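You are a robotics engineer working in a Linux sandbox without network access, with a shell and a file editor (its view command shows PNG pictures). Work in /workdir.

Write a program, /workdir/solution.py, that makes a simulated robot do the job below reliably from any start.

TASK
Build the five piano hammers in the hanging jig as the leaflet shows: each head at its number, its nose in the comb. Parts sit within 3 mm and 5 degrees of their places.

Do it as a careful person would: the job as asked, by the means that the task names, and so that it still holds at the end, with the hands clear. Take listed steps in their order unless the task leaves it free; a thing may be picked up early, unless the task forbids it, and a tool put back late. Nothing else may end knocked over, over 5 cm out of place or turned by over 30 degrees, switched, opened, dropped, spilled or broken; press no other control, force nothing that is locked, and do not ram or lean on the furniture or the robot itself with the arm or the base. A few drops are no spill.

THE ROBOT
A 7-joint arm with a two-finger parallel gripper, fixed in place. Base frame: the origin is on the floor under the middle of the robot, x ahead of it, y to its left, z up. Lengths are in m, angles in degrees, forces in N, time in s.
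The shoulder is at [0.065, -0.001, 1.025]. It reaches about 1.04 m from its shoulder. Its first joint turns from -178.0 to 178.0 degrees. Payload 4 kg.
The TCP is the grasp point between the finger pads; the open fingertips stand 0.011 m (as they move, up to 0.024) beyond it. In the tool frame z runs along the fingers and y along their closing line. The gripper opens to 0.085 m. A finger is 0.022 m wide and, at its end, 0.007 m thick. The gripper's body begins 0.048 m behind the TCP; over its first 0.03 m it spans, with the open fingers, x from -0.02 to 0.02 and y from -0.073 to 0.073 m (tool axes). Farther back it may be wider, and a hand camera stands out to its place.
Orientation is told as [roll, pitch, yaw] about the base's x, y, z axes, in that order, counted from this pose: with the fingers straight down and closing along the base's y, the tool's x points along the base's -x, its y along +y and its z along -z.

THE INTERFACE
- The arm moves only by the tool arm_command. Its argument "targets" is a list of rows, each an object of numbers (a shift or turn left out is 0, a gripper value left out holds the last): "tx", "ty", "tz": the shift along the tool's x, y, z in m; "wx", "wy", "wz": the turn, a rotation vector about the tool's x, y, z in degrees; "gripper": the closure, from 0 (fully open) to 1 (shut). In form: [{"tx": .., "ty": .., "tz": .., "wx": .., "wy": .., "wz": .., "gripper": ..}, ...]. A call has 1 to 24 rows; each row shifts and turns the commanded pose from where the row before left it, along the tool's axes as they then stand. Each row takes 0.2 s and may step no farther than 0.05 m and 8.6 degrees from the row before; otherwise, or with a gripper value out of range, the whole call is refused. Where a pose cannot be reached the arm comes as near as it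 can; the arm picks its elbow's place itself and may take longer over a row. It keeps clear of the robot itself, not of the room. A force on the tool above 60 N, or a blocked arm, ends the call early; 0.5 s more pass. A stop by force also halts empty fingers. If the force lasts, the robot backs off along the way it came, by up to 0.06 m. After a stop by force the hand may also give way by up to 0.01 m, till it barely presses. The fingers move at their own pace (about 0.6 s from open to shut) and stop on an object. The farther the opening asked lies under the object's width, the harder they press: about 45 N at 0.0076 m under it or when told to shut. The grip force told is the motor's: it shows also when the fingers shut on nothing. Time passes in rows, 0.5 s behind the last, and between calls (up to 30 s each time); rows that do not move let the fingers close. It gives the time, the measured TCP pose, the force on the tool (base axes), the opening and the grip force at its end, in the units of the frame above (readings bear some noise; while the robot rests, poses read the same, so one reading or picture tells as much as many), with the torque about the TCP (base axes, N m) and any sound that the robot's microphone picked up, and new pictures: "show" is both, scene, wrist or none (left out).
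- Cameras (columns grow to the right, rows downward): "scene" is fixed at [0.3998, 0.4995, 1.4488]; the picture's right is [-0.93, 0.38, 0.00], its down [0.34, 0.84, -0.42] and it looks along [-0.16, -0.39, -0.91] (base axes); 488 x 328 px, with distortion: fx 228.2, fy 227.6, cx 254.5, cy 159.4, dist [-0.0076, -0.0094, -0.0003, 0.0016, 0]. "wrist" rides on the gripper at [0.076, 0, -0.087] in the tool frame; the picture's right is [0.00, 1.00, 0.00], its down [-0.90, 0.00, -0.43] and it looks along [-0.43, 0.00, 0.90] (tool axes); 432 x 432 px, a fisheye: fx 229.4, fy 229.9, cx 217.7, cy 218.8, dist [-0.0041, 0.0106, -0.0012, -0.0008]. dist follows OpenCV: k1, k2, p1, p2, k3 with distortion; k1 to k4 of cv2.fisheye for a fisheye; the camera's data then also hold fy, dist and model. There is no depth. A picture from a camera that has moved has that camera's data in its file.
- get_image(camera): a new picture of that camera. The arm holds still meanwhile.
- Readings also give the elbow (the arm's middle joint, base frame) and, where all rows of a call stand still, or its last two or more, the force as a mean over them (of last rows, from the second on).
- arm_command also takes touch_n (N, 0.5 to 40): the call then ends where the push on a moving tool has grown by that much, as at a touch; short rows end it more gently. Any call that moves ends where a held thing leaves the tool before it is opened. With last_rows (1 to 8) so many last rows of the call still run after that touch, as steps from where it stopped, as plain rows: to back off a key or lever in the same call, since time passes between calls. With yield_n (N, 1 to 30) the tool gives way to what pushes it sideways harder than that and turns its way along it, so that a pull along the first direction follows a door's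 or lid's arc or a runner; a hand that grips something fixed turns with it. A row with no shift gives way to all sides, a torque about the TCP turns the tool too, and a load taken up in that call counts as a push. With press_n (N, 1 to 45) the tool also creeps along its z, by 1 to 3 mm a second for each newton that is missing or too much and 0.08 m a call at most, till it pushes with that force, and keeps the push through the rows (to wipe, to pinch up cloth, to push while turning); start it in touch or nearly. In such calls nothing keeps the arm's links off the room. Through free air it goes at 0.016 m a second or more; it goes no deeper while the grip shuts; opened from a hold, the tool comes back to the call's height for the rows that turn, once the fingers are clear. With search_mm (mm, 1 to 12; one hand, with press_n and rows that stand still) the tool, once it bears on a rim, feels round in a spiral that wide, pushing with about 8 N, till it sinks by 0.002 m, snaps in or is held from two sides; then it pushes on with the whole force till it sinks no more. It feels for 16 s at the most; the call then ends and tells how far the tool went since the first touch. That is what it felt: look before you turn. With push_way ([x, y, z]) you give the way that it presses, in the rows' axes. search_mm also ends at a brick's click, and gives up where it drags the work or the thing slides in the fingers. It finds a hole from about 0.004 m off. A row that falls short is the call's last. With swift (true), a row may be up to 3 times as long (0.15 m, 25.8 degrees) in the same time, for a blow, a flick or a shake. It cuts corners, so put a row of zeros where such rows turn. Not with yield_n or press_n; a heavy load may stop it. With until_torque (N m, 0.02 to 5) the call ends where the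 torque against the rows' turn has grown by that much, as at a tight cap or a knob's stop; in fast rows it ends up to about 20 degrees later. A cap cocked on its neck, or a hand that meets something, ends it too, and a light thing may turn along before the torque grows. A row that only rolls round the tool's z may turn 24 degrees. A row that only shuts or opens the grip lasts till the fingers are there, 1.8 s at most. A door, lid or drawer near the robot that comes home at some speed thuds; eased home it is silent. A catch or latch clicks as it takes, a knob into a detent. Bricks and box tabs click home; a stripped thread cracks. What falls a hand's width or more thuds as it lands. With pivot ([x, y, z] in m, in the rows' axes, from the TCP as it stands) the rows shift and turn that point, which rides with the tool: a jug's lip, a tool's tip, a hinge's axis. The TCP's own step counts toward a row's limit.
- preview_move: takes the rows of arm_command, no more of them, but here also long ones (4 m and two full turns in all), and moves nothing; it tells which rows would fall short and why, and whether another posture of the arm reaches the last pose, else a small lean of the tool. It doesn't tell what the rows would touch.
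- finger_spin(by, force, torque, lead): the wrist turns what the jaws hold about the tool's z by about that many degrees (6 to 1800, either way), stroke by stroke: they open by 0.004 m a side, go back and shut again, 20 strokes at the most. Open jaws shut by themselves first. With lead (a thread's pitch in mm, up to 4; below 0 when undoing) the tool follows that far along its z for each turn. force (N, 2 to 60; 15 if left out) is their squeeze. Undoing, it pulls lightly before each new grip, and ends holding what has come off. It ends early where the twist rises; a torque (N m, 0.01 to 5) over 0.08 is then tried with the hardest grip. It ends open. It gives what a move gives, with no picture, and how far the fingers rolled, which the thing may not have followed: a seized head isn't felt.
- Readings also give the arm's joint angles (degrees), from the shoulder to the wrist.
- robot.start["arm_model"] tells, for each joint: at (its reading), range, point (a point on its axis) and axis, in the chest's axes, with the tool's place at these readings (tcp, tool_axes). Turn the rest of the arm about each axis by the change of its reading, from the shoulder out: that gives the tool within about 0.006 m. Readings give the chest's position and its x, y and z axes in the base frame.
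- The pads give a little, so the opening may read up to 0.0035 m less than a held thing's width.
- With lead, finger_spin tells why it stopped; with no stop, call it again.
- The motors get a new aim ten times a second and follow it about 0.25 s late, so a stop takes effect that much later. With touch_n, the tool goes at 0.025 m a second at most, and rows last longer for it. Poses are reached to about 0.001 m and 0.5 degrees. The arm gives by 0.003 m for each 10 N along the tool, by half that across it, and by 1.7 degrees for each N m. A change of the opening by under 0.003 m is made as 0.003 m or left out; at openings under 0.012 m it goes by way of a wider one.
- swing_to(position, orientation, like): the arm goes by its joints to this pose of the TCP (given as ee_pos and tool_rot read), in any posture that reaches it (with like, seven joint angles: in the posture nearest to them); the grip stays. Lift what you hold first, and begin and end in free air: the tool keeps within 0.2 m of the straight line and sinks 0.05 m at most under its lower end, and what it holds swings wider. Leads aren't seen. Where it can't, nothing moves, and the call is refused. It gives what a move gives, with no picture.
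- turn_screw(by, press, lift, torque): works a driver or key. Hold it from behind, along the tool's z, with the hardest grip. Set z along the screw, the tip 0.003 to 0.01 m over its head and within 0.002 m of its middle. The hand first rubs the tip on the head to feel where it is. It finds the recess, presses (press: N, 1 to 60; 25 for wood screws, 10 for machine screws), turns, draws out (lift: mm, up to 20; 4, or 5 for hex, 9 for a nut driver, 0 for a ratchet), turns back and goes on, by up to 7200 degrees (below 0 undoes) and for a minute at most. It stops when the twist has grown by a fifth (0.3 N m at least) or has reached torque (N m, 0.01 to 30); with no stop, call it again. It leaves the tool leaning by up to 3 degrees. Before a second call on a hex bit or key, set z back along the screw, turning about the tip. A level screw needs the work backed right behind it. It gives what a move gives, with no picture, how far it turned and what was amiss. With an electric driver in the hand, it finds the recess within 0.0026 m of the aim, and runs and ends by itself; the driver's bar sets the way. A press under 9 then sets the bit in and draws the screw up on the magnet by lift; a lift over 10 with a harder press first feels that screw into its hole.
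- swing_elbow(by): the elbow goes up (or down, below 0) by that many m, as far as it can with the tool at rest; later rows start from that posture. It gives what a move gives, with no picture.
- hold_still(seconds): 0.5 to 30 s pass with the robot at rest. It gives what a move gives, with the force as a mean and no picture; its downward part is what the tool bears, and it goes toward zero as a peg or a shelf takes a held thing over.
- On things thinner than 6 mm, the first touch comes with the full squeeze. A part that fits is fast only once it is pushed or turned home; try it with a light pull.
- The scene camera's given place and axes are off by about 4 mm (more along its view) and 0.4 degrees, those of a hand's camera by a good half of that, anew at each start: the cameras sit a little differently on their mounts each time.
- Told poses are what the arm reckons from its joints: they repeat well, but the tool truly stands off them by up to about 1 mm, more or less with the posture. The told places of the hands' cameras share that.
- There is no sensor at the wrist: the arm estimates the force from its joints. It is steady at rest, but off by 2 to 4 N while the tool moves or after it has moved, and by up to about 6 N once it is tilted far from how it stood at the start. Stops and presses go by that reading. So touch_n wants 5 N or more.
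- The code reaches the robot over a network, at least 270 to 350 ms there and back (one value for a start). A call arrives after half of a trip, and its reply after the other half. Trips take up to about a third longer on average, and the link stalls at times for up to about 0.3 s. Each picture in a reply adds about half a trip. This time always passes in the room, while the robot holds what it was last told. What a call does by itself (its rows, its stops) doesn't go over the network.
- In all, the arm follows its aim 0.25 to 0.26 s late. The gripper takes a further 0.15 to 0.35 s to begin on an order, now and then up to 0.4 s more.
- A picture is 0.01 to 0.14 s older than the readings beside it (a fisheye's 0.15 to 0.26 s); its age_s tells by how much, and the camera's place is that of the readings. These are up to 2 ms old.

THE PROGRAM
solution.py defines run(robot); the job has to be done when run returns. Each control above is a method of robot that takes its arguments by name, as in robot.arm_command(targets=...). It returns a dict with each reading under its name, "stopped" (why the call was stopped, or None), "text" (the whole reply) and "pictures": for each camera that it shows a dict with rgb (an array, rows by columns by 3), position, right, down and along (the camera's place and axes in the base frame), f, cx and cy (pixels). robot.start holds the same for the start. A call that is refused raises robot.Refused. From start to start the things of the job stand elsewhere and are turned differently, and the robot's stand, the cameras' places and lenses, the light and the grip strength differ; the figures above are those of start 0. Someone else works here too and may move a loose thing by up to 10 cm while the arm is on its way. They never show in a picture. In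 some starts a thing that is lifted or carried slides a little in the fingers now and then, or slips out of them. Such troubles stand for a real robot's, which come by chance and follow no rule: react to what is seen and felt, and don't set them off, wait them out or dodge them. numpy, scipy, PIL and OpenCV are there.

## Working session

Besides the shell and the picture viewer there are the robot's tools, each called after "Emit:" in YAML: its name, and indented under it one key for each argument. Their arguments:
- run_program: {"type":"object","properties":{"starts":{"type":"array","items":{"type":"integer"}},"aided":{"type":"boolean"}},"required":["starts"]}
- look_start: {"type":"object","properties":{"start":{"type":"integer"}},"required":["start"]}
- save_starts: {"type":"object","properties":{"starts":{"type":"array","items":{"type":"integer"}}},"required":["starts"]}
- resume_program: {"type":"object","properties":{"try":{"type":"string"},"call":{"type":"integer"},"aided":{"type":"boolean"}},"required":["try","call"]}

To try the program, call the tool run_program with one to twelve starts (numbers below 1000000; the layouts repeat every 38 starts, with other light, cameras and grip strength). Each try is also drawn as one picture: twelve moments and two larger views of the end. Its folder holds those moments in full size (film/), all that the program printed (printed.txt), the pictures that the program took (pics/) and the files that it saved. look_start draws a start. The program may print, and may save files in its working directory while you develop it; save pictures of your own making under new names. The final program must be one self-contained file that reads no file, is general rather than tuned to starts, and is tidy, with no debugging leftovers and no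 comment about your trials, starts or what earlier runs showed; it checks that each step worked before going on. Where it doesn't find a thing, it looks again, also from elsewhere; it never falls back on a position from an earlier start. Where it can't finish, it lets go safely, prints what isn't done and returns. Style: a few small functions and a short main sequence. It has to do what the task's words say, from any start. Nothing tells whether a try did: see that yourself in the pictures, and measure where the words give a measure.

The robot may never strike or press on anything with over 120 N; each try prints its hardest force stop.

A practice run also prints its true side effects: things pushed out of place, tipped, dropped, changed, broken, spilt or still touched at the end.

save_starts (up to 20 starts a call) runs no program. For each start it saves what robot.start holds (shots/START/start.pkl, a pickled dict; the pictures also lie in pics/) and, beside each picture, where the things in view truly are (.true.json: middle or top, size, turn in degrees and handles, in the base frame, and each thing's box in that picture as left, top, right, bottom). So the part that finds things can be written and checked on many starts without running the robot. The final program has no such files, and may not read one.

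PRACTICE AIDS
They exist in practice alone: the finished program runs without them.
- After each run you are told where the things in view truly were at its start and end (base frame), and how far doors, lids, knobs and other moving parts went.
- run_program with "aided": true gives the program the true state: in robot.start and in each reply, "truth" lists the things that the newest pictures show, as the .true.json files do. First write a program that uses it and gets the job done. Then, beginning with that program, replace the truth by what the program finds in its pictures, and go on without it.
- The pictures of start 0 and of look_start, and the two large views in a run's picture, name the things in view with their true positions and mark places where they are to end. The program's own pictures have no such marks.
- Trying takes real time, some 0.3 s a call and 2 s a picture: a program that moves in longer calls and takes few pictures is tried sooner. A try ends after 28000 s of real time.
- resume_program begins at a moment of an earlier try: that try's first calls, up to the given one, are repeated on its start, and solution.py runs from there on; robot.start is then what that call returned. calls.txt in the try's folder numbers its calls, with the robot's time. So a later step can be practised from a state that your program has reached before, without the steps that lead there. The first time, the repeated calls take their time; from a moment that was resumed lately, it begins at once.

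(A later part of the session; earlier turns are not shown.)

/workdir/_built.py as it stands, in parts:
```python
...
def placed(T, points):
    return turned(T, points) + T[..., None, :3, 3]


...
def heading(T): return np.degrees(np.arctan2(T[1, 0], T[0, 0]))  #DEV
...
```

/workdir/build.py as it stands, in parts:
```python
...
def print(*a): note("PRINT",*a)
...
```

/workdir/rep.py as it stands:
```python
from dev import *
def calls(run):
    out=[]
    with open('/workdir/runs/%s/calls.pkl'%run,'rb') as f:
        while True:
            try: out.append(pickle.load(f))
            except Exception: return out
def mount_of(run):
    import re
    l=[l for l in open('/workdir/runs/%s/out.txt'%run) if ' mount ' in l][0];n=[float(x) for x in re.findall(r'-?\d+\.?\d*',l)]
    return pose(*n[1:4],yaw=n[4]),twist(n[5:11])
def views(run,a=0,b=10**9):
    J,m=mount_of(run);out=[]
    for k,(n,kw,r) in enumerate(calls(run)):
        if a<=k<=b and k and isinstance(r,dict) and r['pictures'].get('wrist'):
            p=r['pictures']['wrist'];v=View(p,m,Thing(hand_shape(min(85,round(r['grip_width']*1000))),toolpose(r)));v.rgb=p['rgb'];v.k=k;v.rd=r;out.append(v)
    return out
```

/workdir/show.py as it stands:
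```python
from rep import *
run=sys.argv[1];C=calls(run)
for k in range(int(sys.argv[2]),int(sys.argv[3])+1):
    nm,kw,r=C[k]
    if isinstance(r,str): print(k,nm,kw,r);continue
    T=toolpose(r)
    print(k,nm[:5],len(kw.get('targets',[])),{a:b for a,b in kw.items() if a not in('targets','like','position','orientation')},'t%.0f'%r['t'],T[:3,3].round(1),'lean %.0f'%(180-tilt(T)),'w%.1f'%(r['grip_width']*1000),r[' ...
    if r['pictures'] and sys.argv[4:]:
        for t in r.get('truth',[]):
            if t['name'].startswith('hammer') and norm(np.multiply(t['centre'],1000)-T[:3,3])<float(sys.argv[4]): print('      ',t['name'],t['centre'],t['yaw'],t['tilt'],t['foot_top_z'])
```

```bash
cd /workdir; cat > lg.sh <<'E'
for r in "$@"; do echo == $r; grep -E "PRINT|Trace|Error|END|gone \[\(|askew|stopped|refused|off |DROP|SLID|MOVE.*(array|cost [0-9][0-9]|cost [3-9])" runs/$r/out.txt | sed 's/array//; s/Looking again, because//' | cut -c1-150 | uniq -f1; done
E
bash lg.sh 019_start126 019_start127 019_start130; grep -c FAIL tq_butt.txt tq_head.txt; wc -l tq_*.txt
```

```text
== 019_start126
[33] MOVE head 1 to (([-140.,  -50.,   20.]), 'tilt 0') t 116.4 w 10.6 cost 0.4 9.9 lean 10 5
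[173] DROP butt [ 421. -237.  896.]
[175] PRINT  the butt was dropped for practice.
[203] MOVE butt to (([-155.,   40.,   18.]), 'tilt 0') t 557.0 w 12 cost 0.1 10.3 lean 0 0
[221]   stopped: stopped in row 3: the held thing left the tool; the commanded pose is now the measured one
[221] PRINT  the butt slipped out of the fingers.
[265]   stopped: the held thing left the tool; the commanded pose is now the measured one
[265] PRINT  the butt slipped out of the fingers.
[265] PRINT Not done: butt 44, butt 66, butt 88, shank 1, shank 22, shank 44, shank 66, shank 88, head 1, head 22, head 44, head 66, head 88
[265] END cpu 90
== 019_start127
[72] MOVE butt to (([-155.,   25.,   18.]), 'tilt 0') t 202.4 w 12 cost 1.6 11.1 lean 0 0
[111] MOVE head 22 to (([-125.,  -80.,   17.]), 'tilt 0') t 286.1 w 10.6 cost 0.4 10.6 lean 7 5
[150] MOVE head 88 to (([175., -50.,   8.]), 'tilt 0') t 364.3 w 10.6 cost 0.1 10.0 lean 4 0
[188] MOVE head 66 to (([-155., -290.,   11.]), 'tilt 0') t 451.7 w 10.6 cost 0.1 11.7 lean 2 0
[327] DROP butt [419. 127. 859.]
[329] PRINT  the butt was dropped for practice.
[401] MOVE butt to (([-140.,   55.,   18.]), 'tilt 0') t 916.8 w 48 cost 12.0 21.9 lean 20 70
[508]   load SLID [ 0.4 -0.  -1.6 -0.2  0.5 -0. ] 0.74
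[640] DROP shank [ 504.  206. 1042.]
[642] PRINT  the shank was dropped for practice.
[719]   load SLID [ 0.3 -0.2 -1.7 -0.1  0.4 -0. ] 0.68
[735]   load SLID [ 0.4  0.1 -3.5 -0.1 -0.1 -0. ] 0.70
[760] PRINT  no part for shank 88 is within reach.
[864] PRINT Not done: shank 88, head 1, head 22, head 44, head 66, head 88
[864] END cpu 282
== 019_start130
[75] MOVE head 66 to (([175., -65.,  11.]), 'tilt 0') t 217.3 w 10.6 cost 0.1 9.9 lean 3 0
[217] DROP butt [ 376. -368.  931.]
[219] PRINT  the butt was dropped for practice.
[247] MOVE butt to (([175.,  55.,  18.]), 'tilt 0') t 634.7 w 48 cost 1.3 10.5 lean 5 5
[328] MOVE butt to (([-50., 265.,  18.]), 'tilt 0') t 815.0 w 48 cost 9.9 19.8 lean 50 40
[428] DROP shank [ 275. -385.  946.]
[430] PRINT  the shank was dropped for practice.
[574] DROP shank [ 327. -463. 1050.]
[576] PRINT  the shank was dropped for practice.
[721] MOVE shank to shank 66 t 1936.2 w 5.7 cost 19.4 20.9 lean 30 60
[770] PRINT  no part for shank 88 is within reach.
[869] PRINT Not done: shank 88, head 1, head 22, head 44, head 66, head 88
[869] END cpu 447
tq_butt.txt:10
tq_head.txt:4
  30 tq_butt.txt
  30 tq_head.txt
  60 total
```

```bash
cd /workdir; export OMP_NUM_THREADS=1 OPENBLAS_NUM_THREADS=1; awk -F'[][]' '$2>=175' runs/019_start126/out.txt | grep -v "still?\|press" | cut -c1-170; python show.py 019_start126 214 222 80 | cut -c1-160;  python show.py 019_start126 256 265 80 | cut -c1-160; grep -h carried runs/019*/out.txt | awk '{print $4,$5}' | tr '\n' ';'
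```

```text
[175] PRINT Looking again, because the butt was dropped for practice.
[203]   gone []
[203]    fit butt [ 436. -150.  746.] tilt 90 colour 0.97 edges 0.84 views 5
[203]   found butt [-116.  133.    6.] tilt 90
[203] MOVE butt to (array([-155.,   40.,   18.]), 'tilt 0') t 557.0 w 12 cost 0.1 10.3 lean 0 0
[210]   inspect [-0.   0.2  0.   0.  -0.   0.3] low 0.0 edges 0.84
[210]    fit butt [ 553. -409.  758.] tilt 0 colour 0.92 edges 0.84 views 3
[213]   at [-0.8  0.4  0.4 -0.   0.1 -0.4]
[214]   gripped 0.0118 force [0.8, -1.0, -0.4]
[218]   carried at 165 60
[221]   stopped: stopped in row 3: the held thing left the tool; the commanded pose is now the measured one
[221] PRINT Looking again, because the butt slipped out of the fingers.
[250]   gone []
[250]    fit butt [ 317. -204.  758.] tilt 0 colour 0.86 edges 0.85 views 5
[250]   found butt [-162.   10.   18.] tilt 0
[250] MOVE butt to butt 44 t 711.2 w 12 cost 0.3 0.6 lean 10 10
[257]   inspect [-0.2  0.1  0.  -0.   0.   0.1] low 0.0 edges 0.77
[257]    fit butt [ 317. -204.  758.] tilt 0 colour 0.77 edges 0.77 views 4
[260]   at [0.  0.1 0.7 0.  0.1 0.2]
[261]   gripped 0.0118 force [-0.9, -2.2, 0.5]
[265]   stopped: the held thing left the tool; the commanded pose is now the measured one
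[265] PRINT Looking again, because the butt slipped out of the fingers.
[265] PRINT Not done: butt 44, butt 66, butt 88, shank 1, shank 22, shank 44, shank 66, shank 88, head 1, head 22, head 44, head 66, head 88
[265] END cpu 90
214 arm_c 3 {} t596 [ 566.8 -408.8  782.9] lean 0 w11.8 [0.8, -1.0, -0.4] [-39  61   0  55   0  64  36] 
215 arm_c 4 {} t598 [ 566.5 -408.4  812.9] lean 0 w11.8 [0.0, -0.5, 0.3] [-39  59   0  53   0  68  36] 
216 arm_c 5 {} t600 [ 566.  -409.3  947. ] lean 0 w11.8 [-1.3, 0.3, 1.4] [-39  53   0  41   0  86  37] 
217 swing 0 {} t604 [ 465.  -279.2  978.8] lean 1 w11.8 [1.6, -0.2, 1.4] [-38  28  -4  82   1  70  92] 
218 swing 0 {} t608 [ 293.6 -134.2  947.7] lean 0 w11.8 [1.4, -1.2, 0.7] [-38   3  -8 124   0  53 149] 
219 arm_c 5 {} t610 [ 336.5 -176.6  947.5] lean 0 w11.8 [1.5, -0.1, 0.4] [-34  10  -2 116   0  54 152] 
220 arm_c 7 {'show': 'wrist'} t612 [ 336.5 -176.5  836.9] lean 0 w11.8 [2.5, -1.6, -0.8] [-34  23  -2 125   1  32 152] 
       hammer butt [0.343, -0.188, 0.812] 30.0 0 [0.794, 0.83]
221 arm_c 3 {'show': 'wrist'} t614 [ 310.3 -191.5  837.8] lean 0 w0.0 [0.7, 1.4, 1.6] [-39  22  -2 128   2  31 156] stopped in row 3: the held thi
222 arm_c 5 {} t616 [ 336.6 -176.4  972.8] lean 0 w0.0 [-0.8, -3.0, 0.5] [-36   8  -4 112   1  60 152] 
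256 arm_c 4 {'show': 'wrist'} t731 [ 285.6 -210.   837.6] lean 10 w26.6 [1.9, -0.6, 2.0] [-46  26   0 120  -4  44 -12] 
257 arm_c 2 {} t732 [ 311.4 -194.3  836.4] lean 10 w26.6 [-1.2, 0.2, 0.9] [-41  27   0 119  -4  44 -16] 
258 arm_c 4 {'touch_n': 10} t735 [ 312.2 -195.3  812.6] lean 10 w26.6 [1.0, 1.2, 1.4] [-42  30  -1 120  -5  40 -15] 
259 arm_c 4 {'touch_n': 10} t737 [ 311.9 -195.1  785.9] lean 10 w26.6 [0.5, -0.4, 1.5] [-42  34  -1 121  -5  35 -15] 
260 arm_c 2 {'touch_n': 10} t738 [ 311.9 -195.1  782.9] lean 10 w26.6 [0.3, -0.6, 2.6] [-42  34  -1 121  -5  35 -15] 
261 arm_c 3 {} t740 [ 311.4 -195.4  782.7] lean 10 w11.8 [-0.9, -2.2, 0.5] [-42  34  -1 121  -5  34 -15] 
262 arm_c 4 {} t742 [ 311.4 -195.3  812.1] lean 10 w11.8 [1.1, -1.4, -1.1] [-42  30   0 120  -5  40 -15] 
263 arm_c 2 {} t744 [ 311.9 -194.4  837.6] lean 10 w11.8 [-0.4, -0.5, -1.8] [-41  27   0 119  -5  44 -16] 
264 swing 0 {} t749 [ 355.1 -258.2  833.8] lean 2 w11.8 [-1.0, 0.3, 0.1] [-52  31 -16 112  14  41  66] 
265 swing 0 {} t752 [ 373.9 -278.8  837. ] lean 4 w0.0 [0.1, 0.2, 0.5] [-53  33 -20 108  22  43  88] the held thing left the tool; 
55 60;187 0;165 60;165 60;55 0;77 0;55 0;187 0;55 0;55 0;55 60;143 60;99 0;55 60;55 0;165 60;165 60;77 60;77 60;187 0;55 60;165 60;121 0;165 60;143 0;143 60;55 0;165 60;165 60; ;
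```

```bash
cd /workdir; export OMP_NUM_THREADS=1 OPENBLAS_NUM_THREADS=1
cat > wh.py <<'E'
"""wh.py run a b kind: the distinct true places (jig frame) of a kind of part"""
from rep import *
run=sys.argv[1];J,m=mount_of(run);seen=[]
for k,(n,kw,r) in enumerate(calls(run)):
    if int(sys.argv[2])<=k<=int(sys.argv[3]) and isinstance(r,dict) and r.get('pictures'):
        for t in r.get('truth',[]):
            if sys.argv[4] in t['name'] and t['name'].startswith('hammer'):
                c=placed(inv(J),np.array([t['centre']])*1000)[0]
                if all(norm(c-s)>3 for s in seen): seen.append(c);print(k,c.round(),'tilt',t['tilt'],'yaw %.0f'%(t['yaw']-heading(J)))
E
python wh.py 019_start127 641 864 shank;  awk -F'[][]' '$2>=642 && $2<=760' runs/019_start127/out.txt | grep -v "still?\|press" | cut -c1-150 | head -50; python wh.py 019_start130 430 470 shank; python wh.py 019_start130 576 620 shank
```

```text
646 [-35. 220.  63.] tilt 0 yaw -97
646 [-0.  1. 95.] tilt 0 yaw 30
646 [-0. 85. 95.] tilt 0 yaw 30
646 [-0. 44. 95.] tilt 0 yaw 30
646 [10. 35. 31.] tilt 90 yaw -87
716 [ -0. -42. 151.] tilt 1 yaw 29
717 [ 25. -56. 150.] tilt 1 yaw 30
718 [-25. -26. 150.] tilt 1 yaw 30
720 [ -0. -41. 125.] tilt 1 yaw 29
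757 [ -0. -41.  95.] tilt 0 yaw 30
[642] PRINT Looking again, because the shank was dropped for practice.
[671]   gone []
[671]    fit shank [548. -22. 756.] tilt 64 colour 0.05 edges 0.39 views 3
[671]    fit shank [545. -15. 760.] tilt 114 colour -0.01 edges 0.30 views 5
[671]    fit shank [ 376. -219.  743.] tilt 90 colour 0.46 edges 0.52 views 4
[671]    fit shank [ 311. -107.  748.] tilt 112 colour -0.28 edges 0.51 views 5
[671]    fit shank [248. 460. 743.] tilt 90 colour 0.22 edges 0.50 views 5
[671]    fit shank [ 345. -124.  758.] tilt 98 colour -0.47 edges 0.40 views 5
[671]    fit shank [486. 203. 743.] tilt 90 colour -0.06 edges 0.81 views 5
[671]    fit shank [248. 460. 743.] tilt 90 colour 0.21 edges 0.50 views 5
[671]    fit shank [219. 514. 743.] tilt 78 colour 0.45 edges 0.52 views 3
[671]    fit shank [492.  96. 743.] tilt 90 colour 0.02 edges 0.43 views 5
[671]    fit shank [248. 438. 743.] tilt 90 colour 0.06 edges 0.45 views 5
[671]    fit shank [586.  90. 857.] tilt 100 colour -0.77 edges 0.44 views 2
[697]    fit shank [430. 556. 753.] tilt 89 colour 0.90 edges 0.68 views 5
[697]   found shank [-51. 387.  13.] tilt 89
[697] MOVE shank to shank 66 t 1651.5 w 5.7 cost 0.0 0.4 lean 0 0
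[706]   inspect [-1.4 -0.   0.  -0.3  0.6 -0. ] low 6.0 edges 0.81
[709]   at [ 0.2  0.4 -0.1 -0.1 -0.1 -0.1]
[710]   gripped 0.0058 force [0.6, 2.2, 1.4]
[714]   carried at 77 60
[719]   load SLID [ 0.3 -0.2 -1.7 -0.1  0.4 -0. ] 0.68
[720]   load  [-0.1 -0.   0.1 -0.   0.  -0. ] 0.66
[720]   jig [-0.04  0.09  0.17 -0.   -0.    0.05] 0.73
[720]   under [ 0.17  0.11  0.03  0.13 -0.   -0.34] mouth [0.16 0.06 0.03] 0.76
[722]   at [-0.6  0.3 -0.4 -0.1 -0.5  0.2]
[730]   short 12.2
[735]   load SLID [ 0.4  0.1 -3.5 -0.1 -0.1 -0. ] 0.70
[736]   load  [-0.   0.   0.2  0.  -0.  -0. ] 0.69
[736]   jig [-0.18  0.09 -0.06 -0.   -0.    0.07] 0.74
[736]   under [ 0.23  0.01  0.04 -0.   -0.08 -0.33] mouth [0.2  0.01 0.04] 0.74
[738]   at [-0.2 -0.7 -0.1 -0.1  0.4  0.3]
[754]   short -3.1
[760]   seated [-0.3  0.4 -0.4 -0.5 -0.   0. ] 0.70
[760] PRINT Looking again, because no part for shank 88 is within reach.
434 [61. 61. 15.] tilt 90 yaw 31
434 [ 50. 174.  63.] tilt 0 yaw -90
434 [ 90. 174.  63.] tilt 0 yaw -90
434 [130. 174.  63.] tilt 0 yaw -90
434 [170. 175.  63.] tilt 0 yaw -90
579 [61. 61. 15.] tilt 90 yaw 31
579 [-0. 84. 95.] tilt 0 yaw 30
579 [ 24. 342.   3.] tilt 90 yaw 120
579 [130. 174.  63.] tilt 0 yaw -90
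579 [170. 175.  63.] tilt 0 yaw -90
```

```bash
cd /workdir && ls && wc -l src/* && cat build.py
```

```text
_built.py
bn
build.py
cal.py
caljig.py
dev.py
dh.pkl
drops.py
ed.py
endt.py
fails_butt.pkl
fails_head.pkl
fails_shank.pkl
findjig.py
fitlib.py
geo.py
good85.pkl
jigfit.pkl
jigs.pkl
ld
lg.sh
lib0.py
lib1.py
lint.py
m0.pkl
mkload.py
mkres.py
models_param.py
mont.py
moved.py
pics
prep.pkl
prep.py
rep.py
replay.py
runs
sheet.py
shots
show.py
slides.py
solution.py
src
src_013
src_018
src_new
st
start0
state.py
t1.py
t2.py
t3.py
t4.py
t5.py
t_find.py
t_jig.py
t_plan.py
tf.py
tl.pkl
tl.py
tl2.py
tp.py
tq.py
tq_butt.txt
tq_head.txt
truths.py
up.py
v
wh.py
x1.py
xd.py
xf.py
xr.py
xs.py
  200 src/p1_geometry.py
   97 src/p2_models.py
  388 src/p3_vision.py
  164 src/p4_arm.py
  233 src/p5_plan.py
  258 src/p6_bench.py
  287 src/p7_job.py
 1627 total
"""build.py [final | extra.py]: concatenates src into solution.py"""
import glob,sys
src=''.join(open(f).read() for f in sorted(glob.glob('/workdir/src/p*.py')))
if sys.argv[1:]==['final']:
    src=''.join(l for l in src.splitlines(True) if not l.rstrip().endswith('#DEV'))
else:
    src+='''

import pickle,time,traceback
_log=open("out.txt","w")
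np.set_printoptions(precision=2,suppress=True,linewidth=170)
_calls=[]
def note(*a): _log.write("[%d] "%len(_calls)+" ".join(map(str,a))+"\\n");_log.flush()
def print(*a): note("PRINT",*a)
class Recorder:
    def __init__(s,robot): s.robot=robot;s.start=robot.start;s.Refused=robot.Refused;s.f=open("calls.pkl","wb");pickle.dump(("start",{},robot.start),s.f)
    def __getattr__(s,name):
        def call(**k):
            _calls.append(name)
            try: r=getattr(s.robot,name)(**k)
            except s.Refused as e: pickle.dump((name,k,str(e)),s.f);s.f.flush();raise
            pickle.dump((name,k,r),s.f);s.f.flush();return r
        return call
'''+''.join(open(f).read() for f in sys.argv[1:])+'''
_run=run
def run(robot):
    try: _run(Recorder(robot))
    except Exception: note(traceback.format_exc())
    note("END cpu %.0f"%time.process_time())
'''
open('/workdir/solution.py','w').write(src)
```

```bash
cd /workdir && cat src/p1* src/p2*
```

```text
"""Build five piano hammers in the hanging jig: butts, then shanks, then heads.

Things are modelled as convex prisms and found in the wrist camera's pictures by
their colours and edges. Lengths are in mm and angles in degrees; a pose is a
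4 x 4 matrix, in the base frame unless said otherwise.
"""
from collections import Counter
from contextlib import suppress
from copy import copy
from dataclasses import dataclass, replace
from functools import cached_property, lru_cache
from itertools import takewhile

import cv2
import numpy as np
from numpy.linalg import inv, norm
from scipy.spatial import KDTree
from scipy.spatial.transform import Rotation

# ---------------------------------------------------------------- poses

UP = np.array([0.0, 0.0, 1.0])
TABLE_HEIGHT = 740.0
rng = np.random.default_rng(0)


def frame(place, axes):
    place = np.asarray(place, float)
    T = np.zeros(np.broadcast_shapes(place.shape[:-1], axes.shape[:-2]) + (4, 4))
    T[..., :3, :3], T[..., :3, 3], T[..., 3, 3] = axes, place, 1
    return T


def pose(x=0, y=0, z=0, roll=0, pitch=0, yaw=0):
    return frame([x, y, z], Rotation.from_euler("xyz", [roll, pitch, yaw], degrees=True).as_matrix())


def twist(step):
    """The pose for a shift and a rotation vector, six numbers in all."""
    step = np.asarray(step, float)
    turn = Rotation.from_rotvec(step[..., 3:].reshape(-1, 3), degrees=True).as_matrix()
    return frame(step[..., :3], turn.reshape(step.shape[:-1] + (3, 3)))


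def difference(A, B):
    """The shift and rotation vector from pose A to pose B, in A's axes."""
    D = inv(A) @ B
    return np.r_[D[:3, 3], Rotation.from_matrix(D[:3, :3]).as_rotvec(degrees=True)]


def turned(T, vectors):
    return vectors @ np.swapaxes(T[..., :3, :3], -1, -2)


def placed(T, points):
    return turned(T, points) + T[..., None, :3, 3]


def shifted(T, shift):
    return frame(T[..., :3, 3] + shift, T[..., :3, :3])


def unit(vectors):
    return vectors / np.maximum(norm(vectors, axis=-1, keepdims=True), 1e-9)


def tilt(T):
    return np.degrees(np.arccos(np.clip(T[..., 2, 2], -1, 1)))


def heading(T): return np.degrees(np.arctan2(T[1, 0], T[0, 0]))  #DEV
def lattice(*ranges):
    return np.stack(np.meshgrid(*ranges, indexing="ij"), -1).reshape(-1, len(ranges))


def middles(length, step):
    """The middles of equal pieces no longer than step, as fractions of the length."""
    count = max(1, int(np.ceil(length / step)))
    return (np.arange(count) + 0.5) / count


# ---------------------------------------------------------------- solids

class Prism:
    """A convex outline drawn out along one axis."""

    def __init__(self, material, axis, span, outline):
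        outline = np.array(outline, float)
        self.material = material
        self.low, self.high = (np.insert(outline, axis, end, 1) for end in sorted(span))
        self.corners = np.vstack([self.low, self.high])
        self.axis = np.eye(3)[axis]
        self.sides = np.roll(self.low, -1, 0) - self.low
        walls = unit(np.cross(self.sides, self.axis))
        self.walls = walls * np.sign(walls[0] @ (self.low[0] - self.low.mean(0)))
        self.normals = np.vstack([self.walls, -self.axis, self.axis])
        self.offsets = (self.corners @ self.normals.T).max(0)

    def gap(self, points):
        """How far the points lie outside (inside: below zero)."""
        return (self.normals @ points.T - self.offsets[:, None]).max(0)

    def entry(self, eye, rays):
        """How far rays from an eye, given in its axes, go before they meet the prism."""
        sides = self.offsets - self.normals @ eye[:3, 3] + 1e-9
        nearness = (self.normals @ eye[:3, :3] / sides[:, None]).astype(rays.dtype) @ rays.T
        near, far = nearness[sides < 0].min(0, initial=1), nearness[sides > 0].max(0, initial=0)
        return np.where(near > far, 1 / np.maximum(near, 1e-6), np.inf)

    def faces(self, step):
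        """Patches of the surface: place, normal, area and material."""
        rise = self.high[0] - self.low[0]
        for start, side, wall in zip(self.low, self.sides, self.walls):
            cells = lattice(middles(norm(side), step), middles(norm(rise), step))
            for a, b in cells:
                yield *(start + a * side + b * rise), *wall, norm(side) * norm(rise) / len(cells), self.material
        first, size = self.low.min(0), np.ptp(self.low, axis=0)
        cells = first + size * lattice(*(middles(length, step) for length in size))
        cells = cells[self.gap(cells) < 1e-6]
        area = norm(np.cross(self.low - first, self.sides).sum(0)) / 2 / len(cells)
        for cell in cells:
            yield *cell, *-self.axis, area, self.material
            yield *(cell + rise), *self.axis, area, self.material

    def edges(self, step):
        """Points on the edges: place, direction and the normals of the two faces."""
        for i, (low, high, side, wall) in enumerate(zip(self.low, self.high, self.sides, self.walls)):
            for start, run, other in ((low, side, -self.axis), (high, side, self.axis),
                                      (low, high - low, self.walls[i - 1])):
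                for part in middles(norm(run), step) if norm(run) > 0.5 else ():
                    yield start + part * run, unit(run), wall, other


def box(material, x, y, z):
    return Prism(material, 2, z, [(x[0], y[0]), (x[1], y[0]), (x[1], y[1]), (x[0], y[1])])


def oval(middle, a, b, count=12):
    angle = np.linspace(0, 2 * np.pi, count, endpoint=False)
    return np.c_[middle[0] + a * np.cos(angle), middle[1] + b * np.sin(angle)]


def rod(material, axis, span, middle, radius):
    return Prism(material, axis, span, oval(middle, radius, radius))


def mirrored(half):
    """An outline that is the same on both sides of its first axis."""
    return list(half) + [(a, -b) for a, b in half[::-1] if b]


class Shape:
    """A rigid body of prisms, sampled at the given step and looked for by the materials that mark it."""

    def __init__(self, name, step, prisms, marks=(), least_colour=0.4, least_edges=0.62):
        self.name, self.step, self.prisms = name, step, prisms
        self.marks, self.least_colour, self.least_edges = marks, least_colour, least_edges
        self.corners = np.vstack([prism.corners for prism in prisms])
        self.middle = (self.corners.min(0) + self.corners.max(0)) / 2

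    def gap(self, points):
        return np.min([prism.gap(points) for prism in self.prisms], 0)

    def entry(self, eye, rays):
        return np.min([prism.entry(eye, rays) for prism in self.prisms], 0)

    @cached_property
    def faces(self):
        rows = np.array([row for prism in self.prisms for row in prism.faces(self.step)])
        return rows[self.gap(rows[:, :3] + 0.02 * rows[:, 3:6]) > 0].astype(np.float32)

    @cached_property
    def edges(self):
        rows = np.array([row for prism in self.prisms for row in prism.edges(self.step)])
        return rows[self.gap(rows[:, 0]) > -0.02]

    @cached_property
    def cloud(self):
        """Points all over the surface, a few mm apart."""
        points = np.vstack([self.corners, self.edges[:, 0], self.faces[:, :3]])
        return points[np.unique(np.rint(points / 3), axis=0, return_index=True)[1]]


@dataclass(eq=False)
class Thing:
    shape: Shape
    pose: np.ndarray
    disorder: int = 2  # 0 once it has been stood up on a free spot, 1 once it has been laid on one

    @property
    def middle(self):
        return placed(self.pose, self.shape.middle[None])[0]

    def at(self, T):
        return replace(self, pose=T)

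    def gap(self, points):
        return self.shape.gap(placed(inv(self.pose), points))


# ---------------------------------------------------------------- the things

TABLE, WOOD, WALNUT, WHITE, BRASS, DARK, RED, GREEN, BLUE, YELLOW, PURPLE, ANY_COLOUR = range(12)
NUMBERS = (1, 22, 44, 66, 88)
POCKETS = (84, 42, 0, -42, -84)


def jig_shape():
    """Origin on the table under the middle pocket, x toward the comb, y toward number 1."""
    prisms = [box(WOOD, (-50, 94.5), (-130, 130), (0, 12)),
              box(WALNUT, (-20, 20), (-110, 110), (11, 28)),
              box(WOOD, (62.5, 84.5), (-110, 110), (138, 162))]
    prisms += [box(WOOD, (62.5, 84.5), (95.5 * side, 110 * side), (11, 139)) for side in (-1, 1)]
    tooth = np.array([(50, 9.3), (50.5, 12), (63, 9.3), (63, 6.6)])
    for y in POCKETS:
        prisms += [box(DARK, (-12, 12), (y - 7, y + 7), (27, 28.1)),
                   box(WHITE, (-42, -27), (y - 13.4, y + 13.4), (11, 12.1))]
        prisms += [Prism(BRASS, 2, (138, 162), tooth * (1, side) + (0, y)) for side in (-1, 1)]
    return Shape("jig", 10, prisms, [WALNUT, WOOD], 0.55, 0.5)


def head_shape(number, colour, height):
    """Origin in the bore at half height, x toward the nose, z toward the label."""
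    arc = np.radians(np.linspace(0, 150, 11))
    felt = list(zip(36.2 + 23.5 * np.cos(arc), (height / 2 - 0.2) * np.sin(arc)))
    underfelt = list(zip(31.6 + 18.4 * np.cos(arc), (3.4 + 0.215 * height) * np.sin(arc)))
    return Shape(f"head {number}", 4, [
        Prism(WHITE, 1, (-5.2, 5.2), mirrored(felt)),
        Prism(colour, 1, (-5.25, 5.25), mirrored(underfelt)),
        Prism(WALNUT, 1, (-5.3, 5.3), mirrored([(-17.5, 4), (-11.7, 7), (19.3, 7), (40.6, 0)])),
        box(WHITE, (-10.1, 6.3), (-5.2, 5.2), (6, 7.3)),
        box(colour, (8.4, 15.3), (-5.2, 5.2), (6, 7.3)),
        rod(DARK, 2, (-7.1, -6), (0, 0), 3)], [colour, WHITE, WALNUT], 0.25)


JIG = jig_shape()
HEADS = [head_shape(number, RED + k, height) for k, (number, height) in enumerate(zip(NUMBERS, (40, 34, 28, 22, 17)))]
# A butt's origin is in its foot under the bore; its catcher points along -x.
BUTT = Shape("butt", 4, [
    Prism(WOOD, 1, (-6, 6), [(-11, 0), (11, 0), (11, 31.5), (7, 36), (-7, 36), (-11, 31.5)]),
    Prism(WOOD, 1, (-5, 5), [(-10, 13), (-14.7, 17), (-14.7, 22.5), (-10, 26)]),
    rod(WOOD, 0, (-30, -10), (0, 29), 2.1),
    box(WOOD, (-37, -29), (-5, 5), (22, 36)),
    rod(DARK, 2, (35, 36.1), (0, 0), 2.9)], [WOOD])
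# Shading makes a round shank look a little thinner than it is.
SHANK = Shape("shank", 6, [rod(WOOD, 2, (0, 115), (0, 0), 2.6)], [WOOD], 0.15)
BLOCK = Shape("shank block", 8, [box(WALNUT, (-20, 20), (-100, 100), (0, 28))], [WALNUT])
PEGS = [(-20.3, y) for y in range(-88, 89, 44)]
BOARD = Shape("peg board", 10, [box(WOOD, (-50, 50), (-110, 110), (0, 14)),
                                *(rod(WOOD, 2, (13, 32), peg, 5.7) for peg in PEGS),
                                *(rod(WOOD, 2, (31, 42), peg, 2.4) for peg in PEGS)], [WOOD], 0.4, 0.35)
LEAFLET = Shape("leaflet", 20, [Prism(WHITE, 1, (-210, 210), [(-96.5, 0), (96.5, 0), (0, 265)])], [WHITE], -0.2, 0.35)
PARTS = [BUTT, SHANK, *HEADS]


def lowest(shape, poses):
    """How high above the table the shape is at these poses."""
    return (poses[..., 2, :3] @ shape.corners.T).min(-1) + poses[..., 2, 3] - TABLE_HEIGHT


def stances(shape):
    """The ways in which a thing can rest on the table."""
    if shape is SHANK:
        return [pose(pitch=90), pose(pitch=-90)]
    if shape is BUTT:
        return [np.eye(4), pose(roll=90), pose(roll=-90), pose(pitch=90), pose(pitch=-40), pose(roll=180)]
    if shape in HEADS:
        slope = np.degrees(np.arctan((shape.corners[:, 2].max() - 7) / 48))
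        return [pose(pitch=-slope), pose(roll=90), pose(roll=-90), pose(roll=180, pitch=-slope)]
    return [np.eye(4)]


def fingertip(opening):
    """How far the fingertips stand beyond the TCP."""
    return np.sqrt(57.5 ** 2 - (opening / 2 - 5.7) ** 2) - 33


@lru_cache
def hand_shape(opening):
    """The gripper with its camera and the wrist, in the tool frame."""
    inner, tip = opening / 2, fingertip(opening)
    knuckle = (63 + opening / 8.5, -58 - opening / 4)
    prisms = [box(DARK, (-20, 20), (-30, 30), (-80, -58)),
              rod(DARK, 2, (-350, -72), (0, 0), 39),
              box(DARK, (-55, -30), (-25, 25), (-122, -84)),
              box(DARK, (62, 96), (-15, 15), (-118, -85)),
              box(DARK, (30, 78), (-46, 46), (-165, -118))]
    pad = [(inner, tip), (inner + 7.5, tip), (inner + 7.5, tip - 40), (inner, tip - 40)]
    back = [(inner + 7, tip - 16), (inner + 17, tip - 40), (inner + 7, tip - 40)]
    link = [(inner + 1, tip - 39), (inner + 14, tip - 39), (inner + 14, tip - 51), (20, -82), (6, -78)]
    crank = [(inner + 7, tip - 40), (inner + 18, tip - 37), (inner + 33, tip - 48), knuckle, (knuckle[0], -96), (15, -80)]
    for side in (-1, 1):
        for width, outline in ((11, pad), (9, back), (20, link), (13, crank)):
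            prisms.append(Prism(DARK, 0, (-width, width), np.multiply(outline, (side, 1))))
    return Shape("hand", 10, prisms)
```

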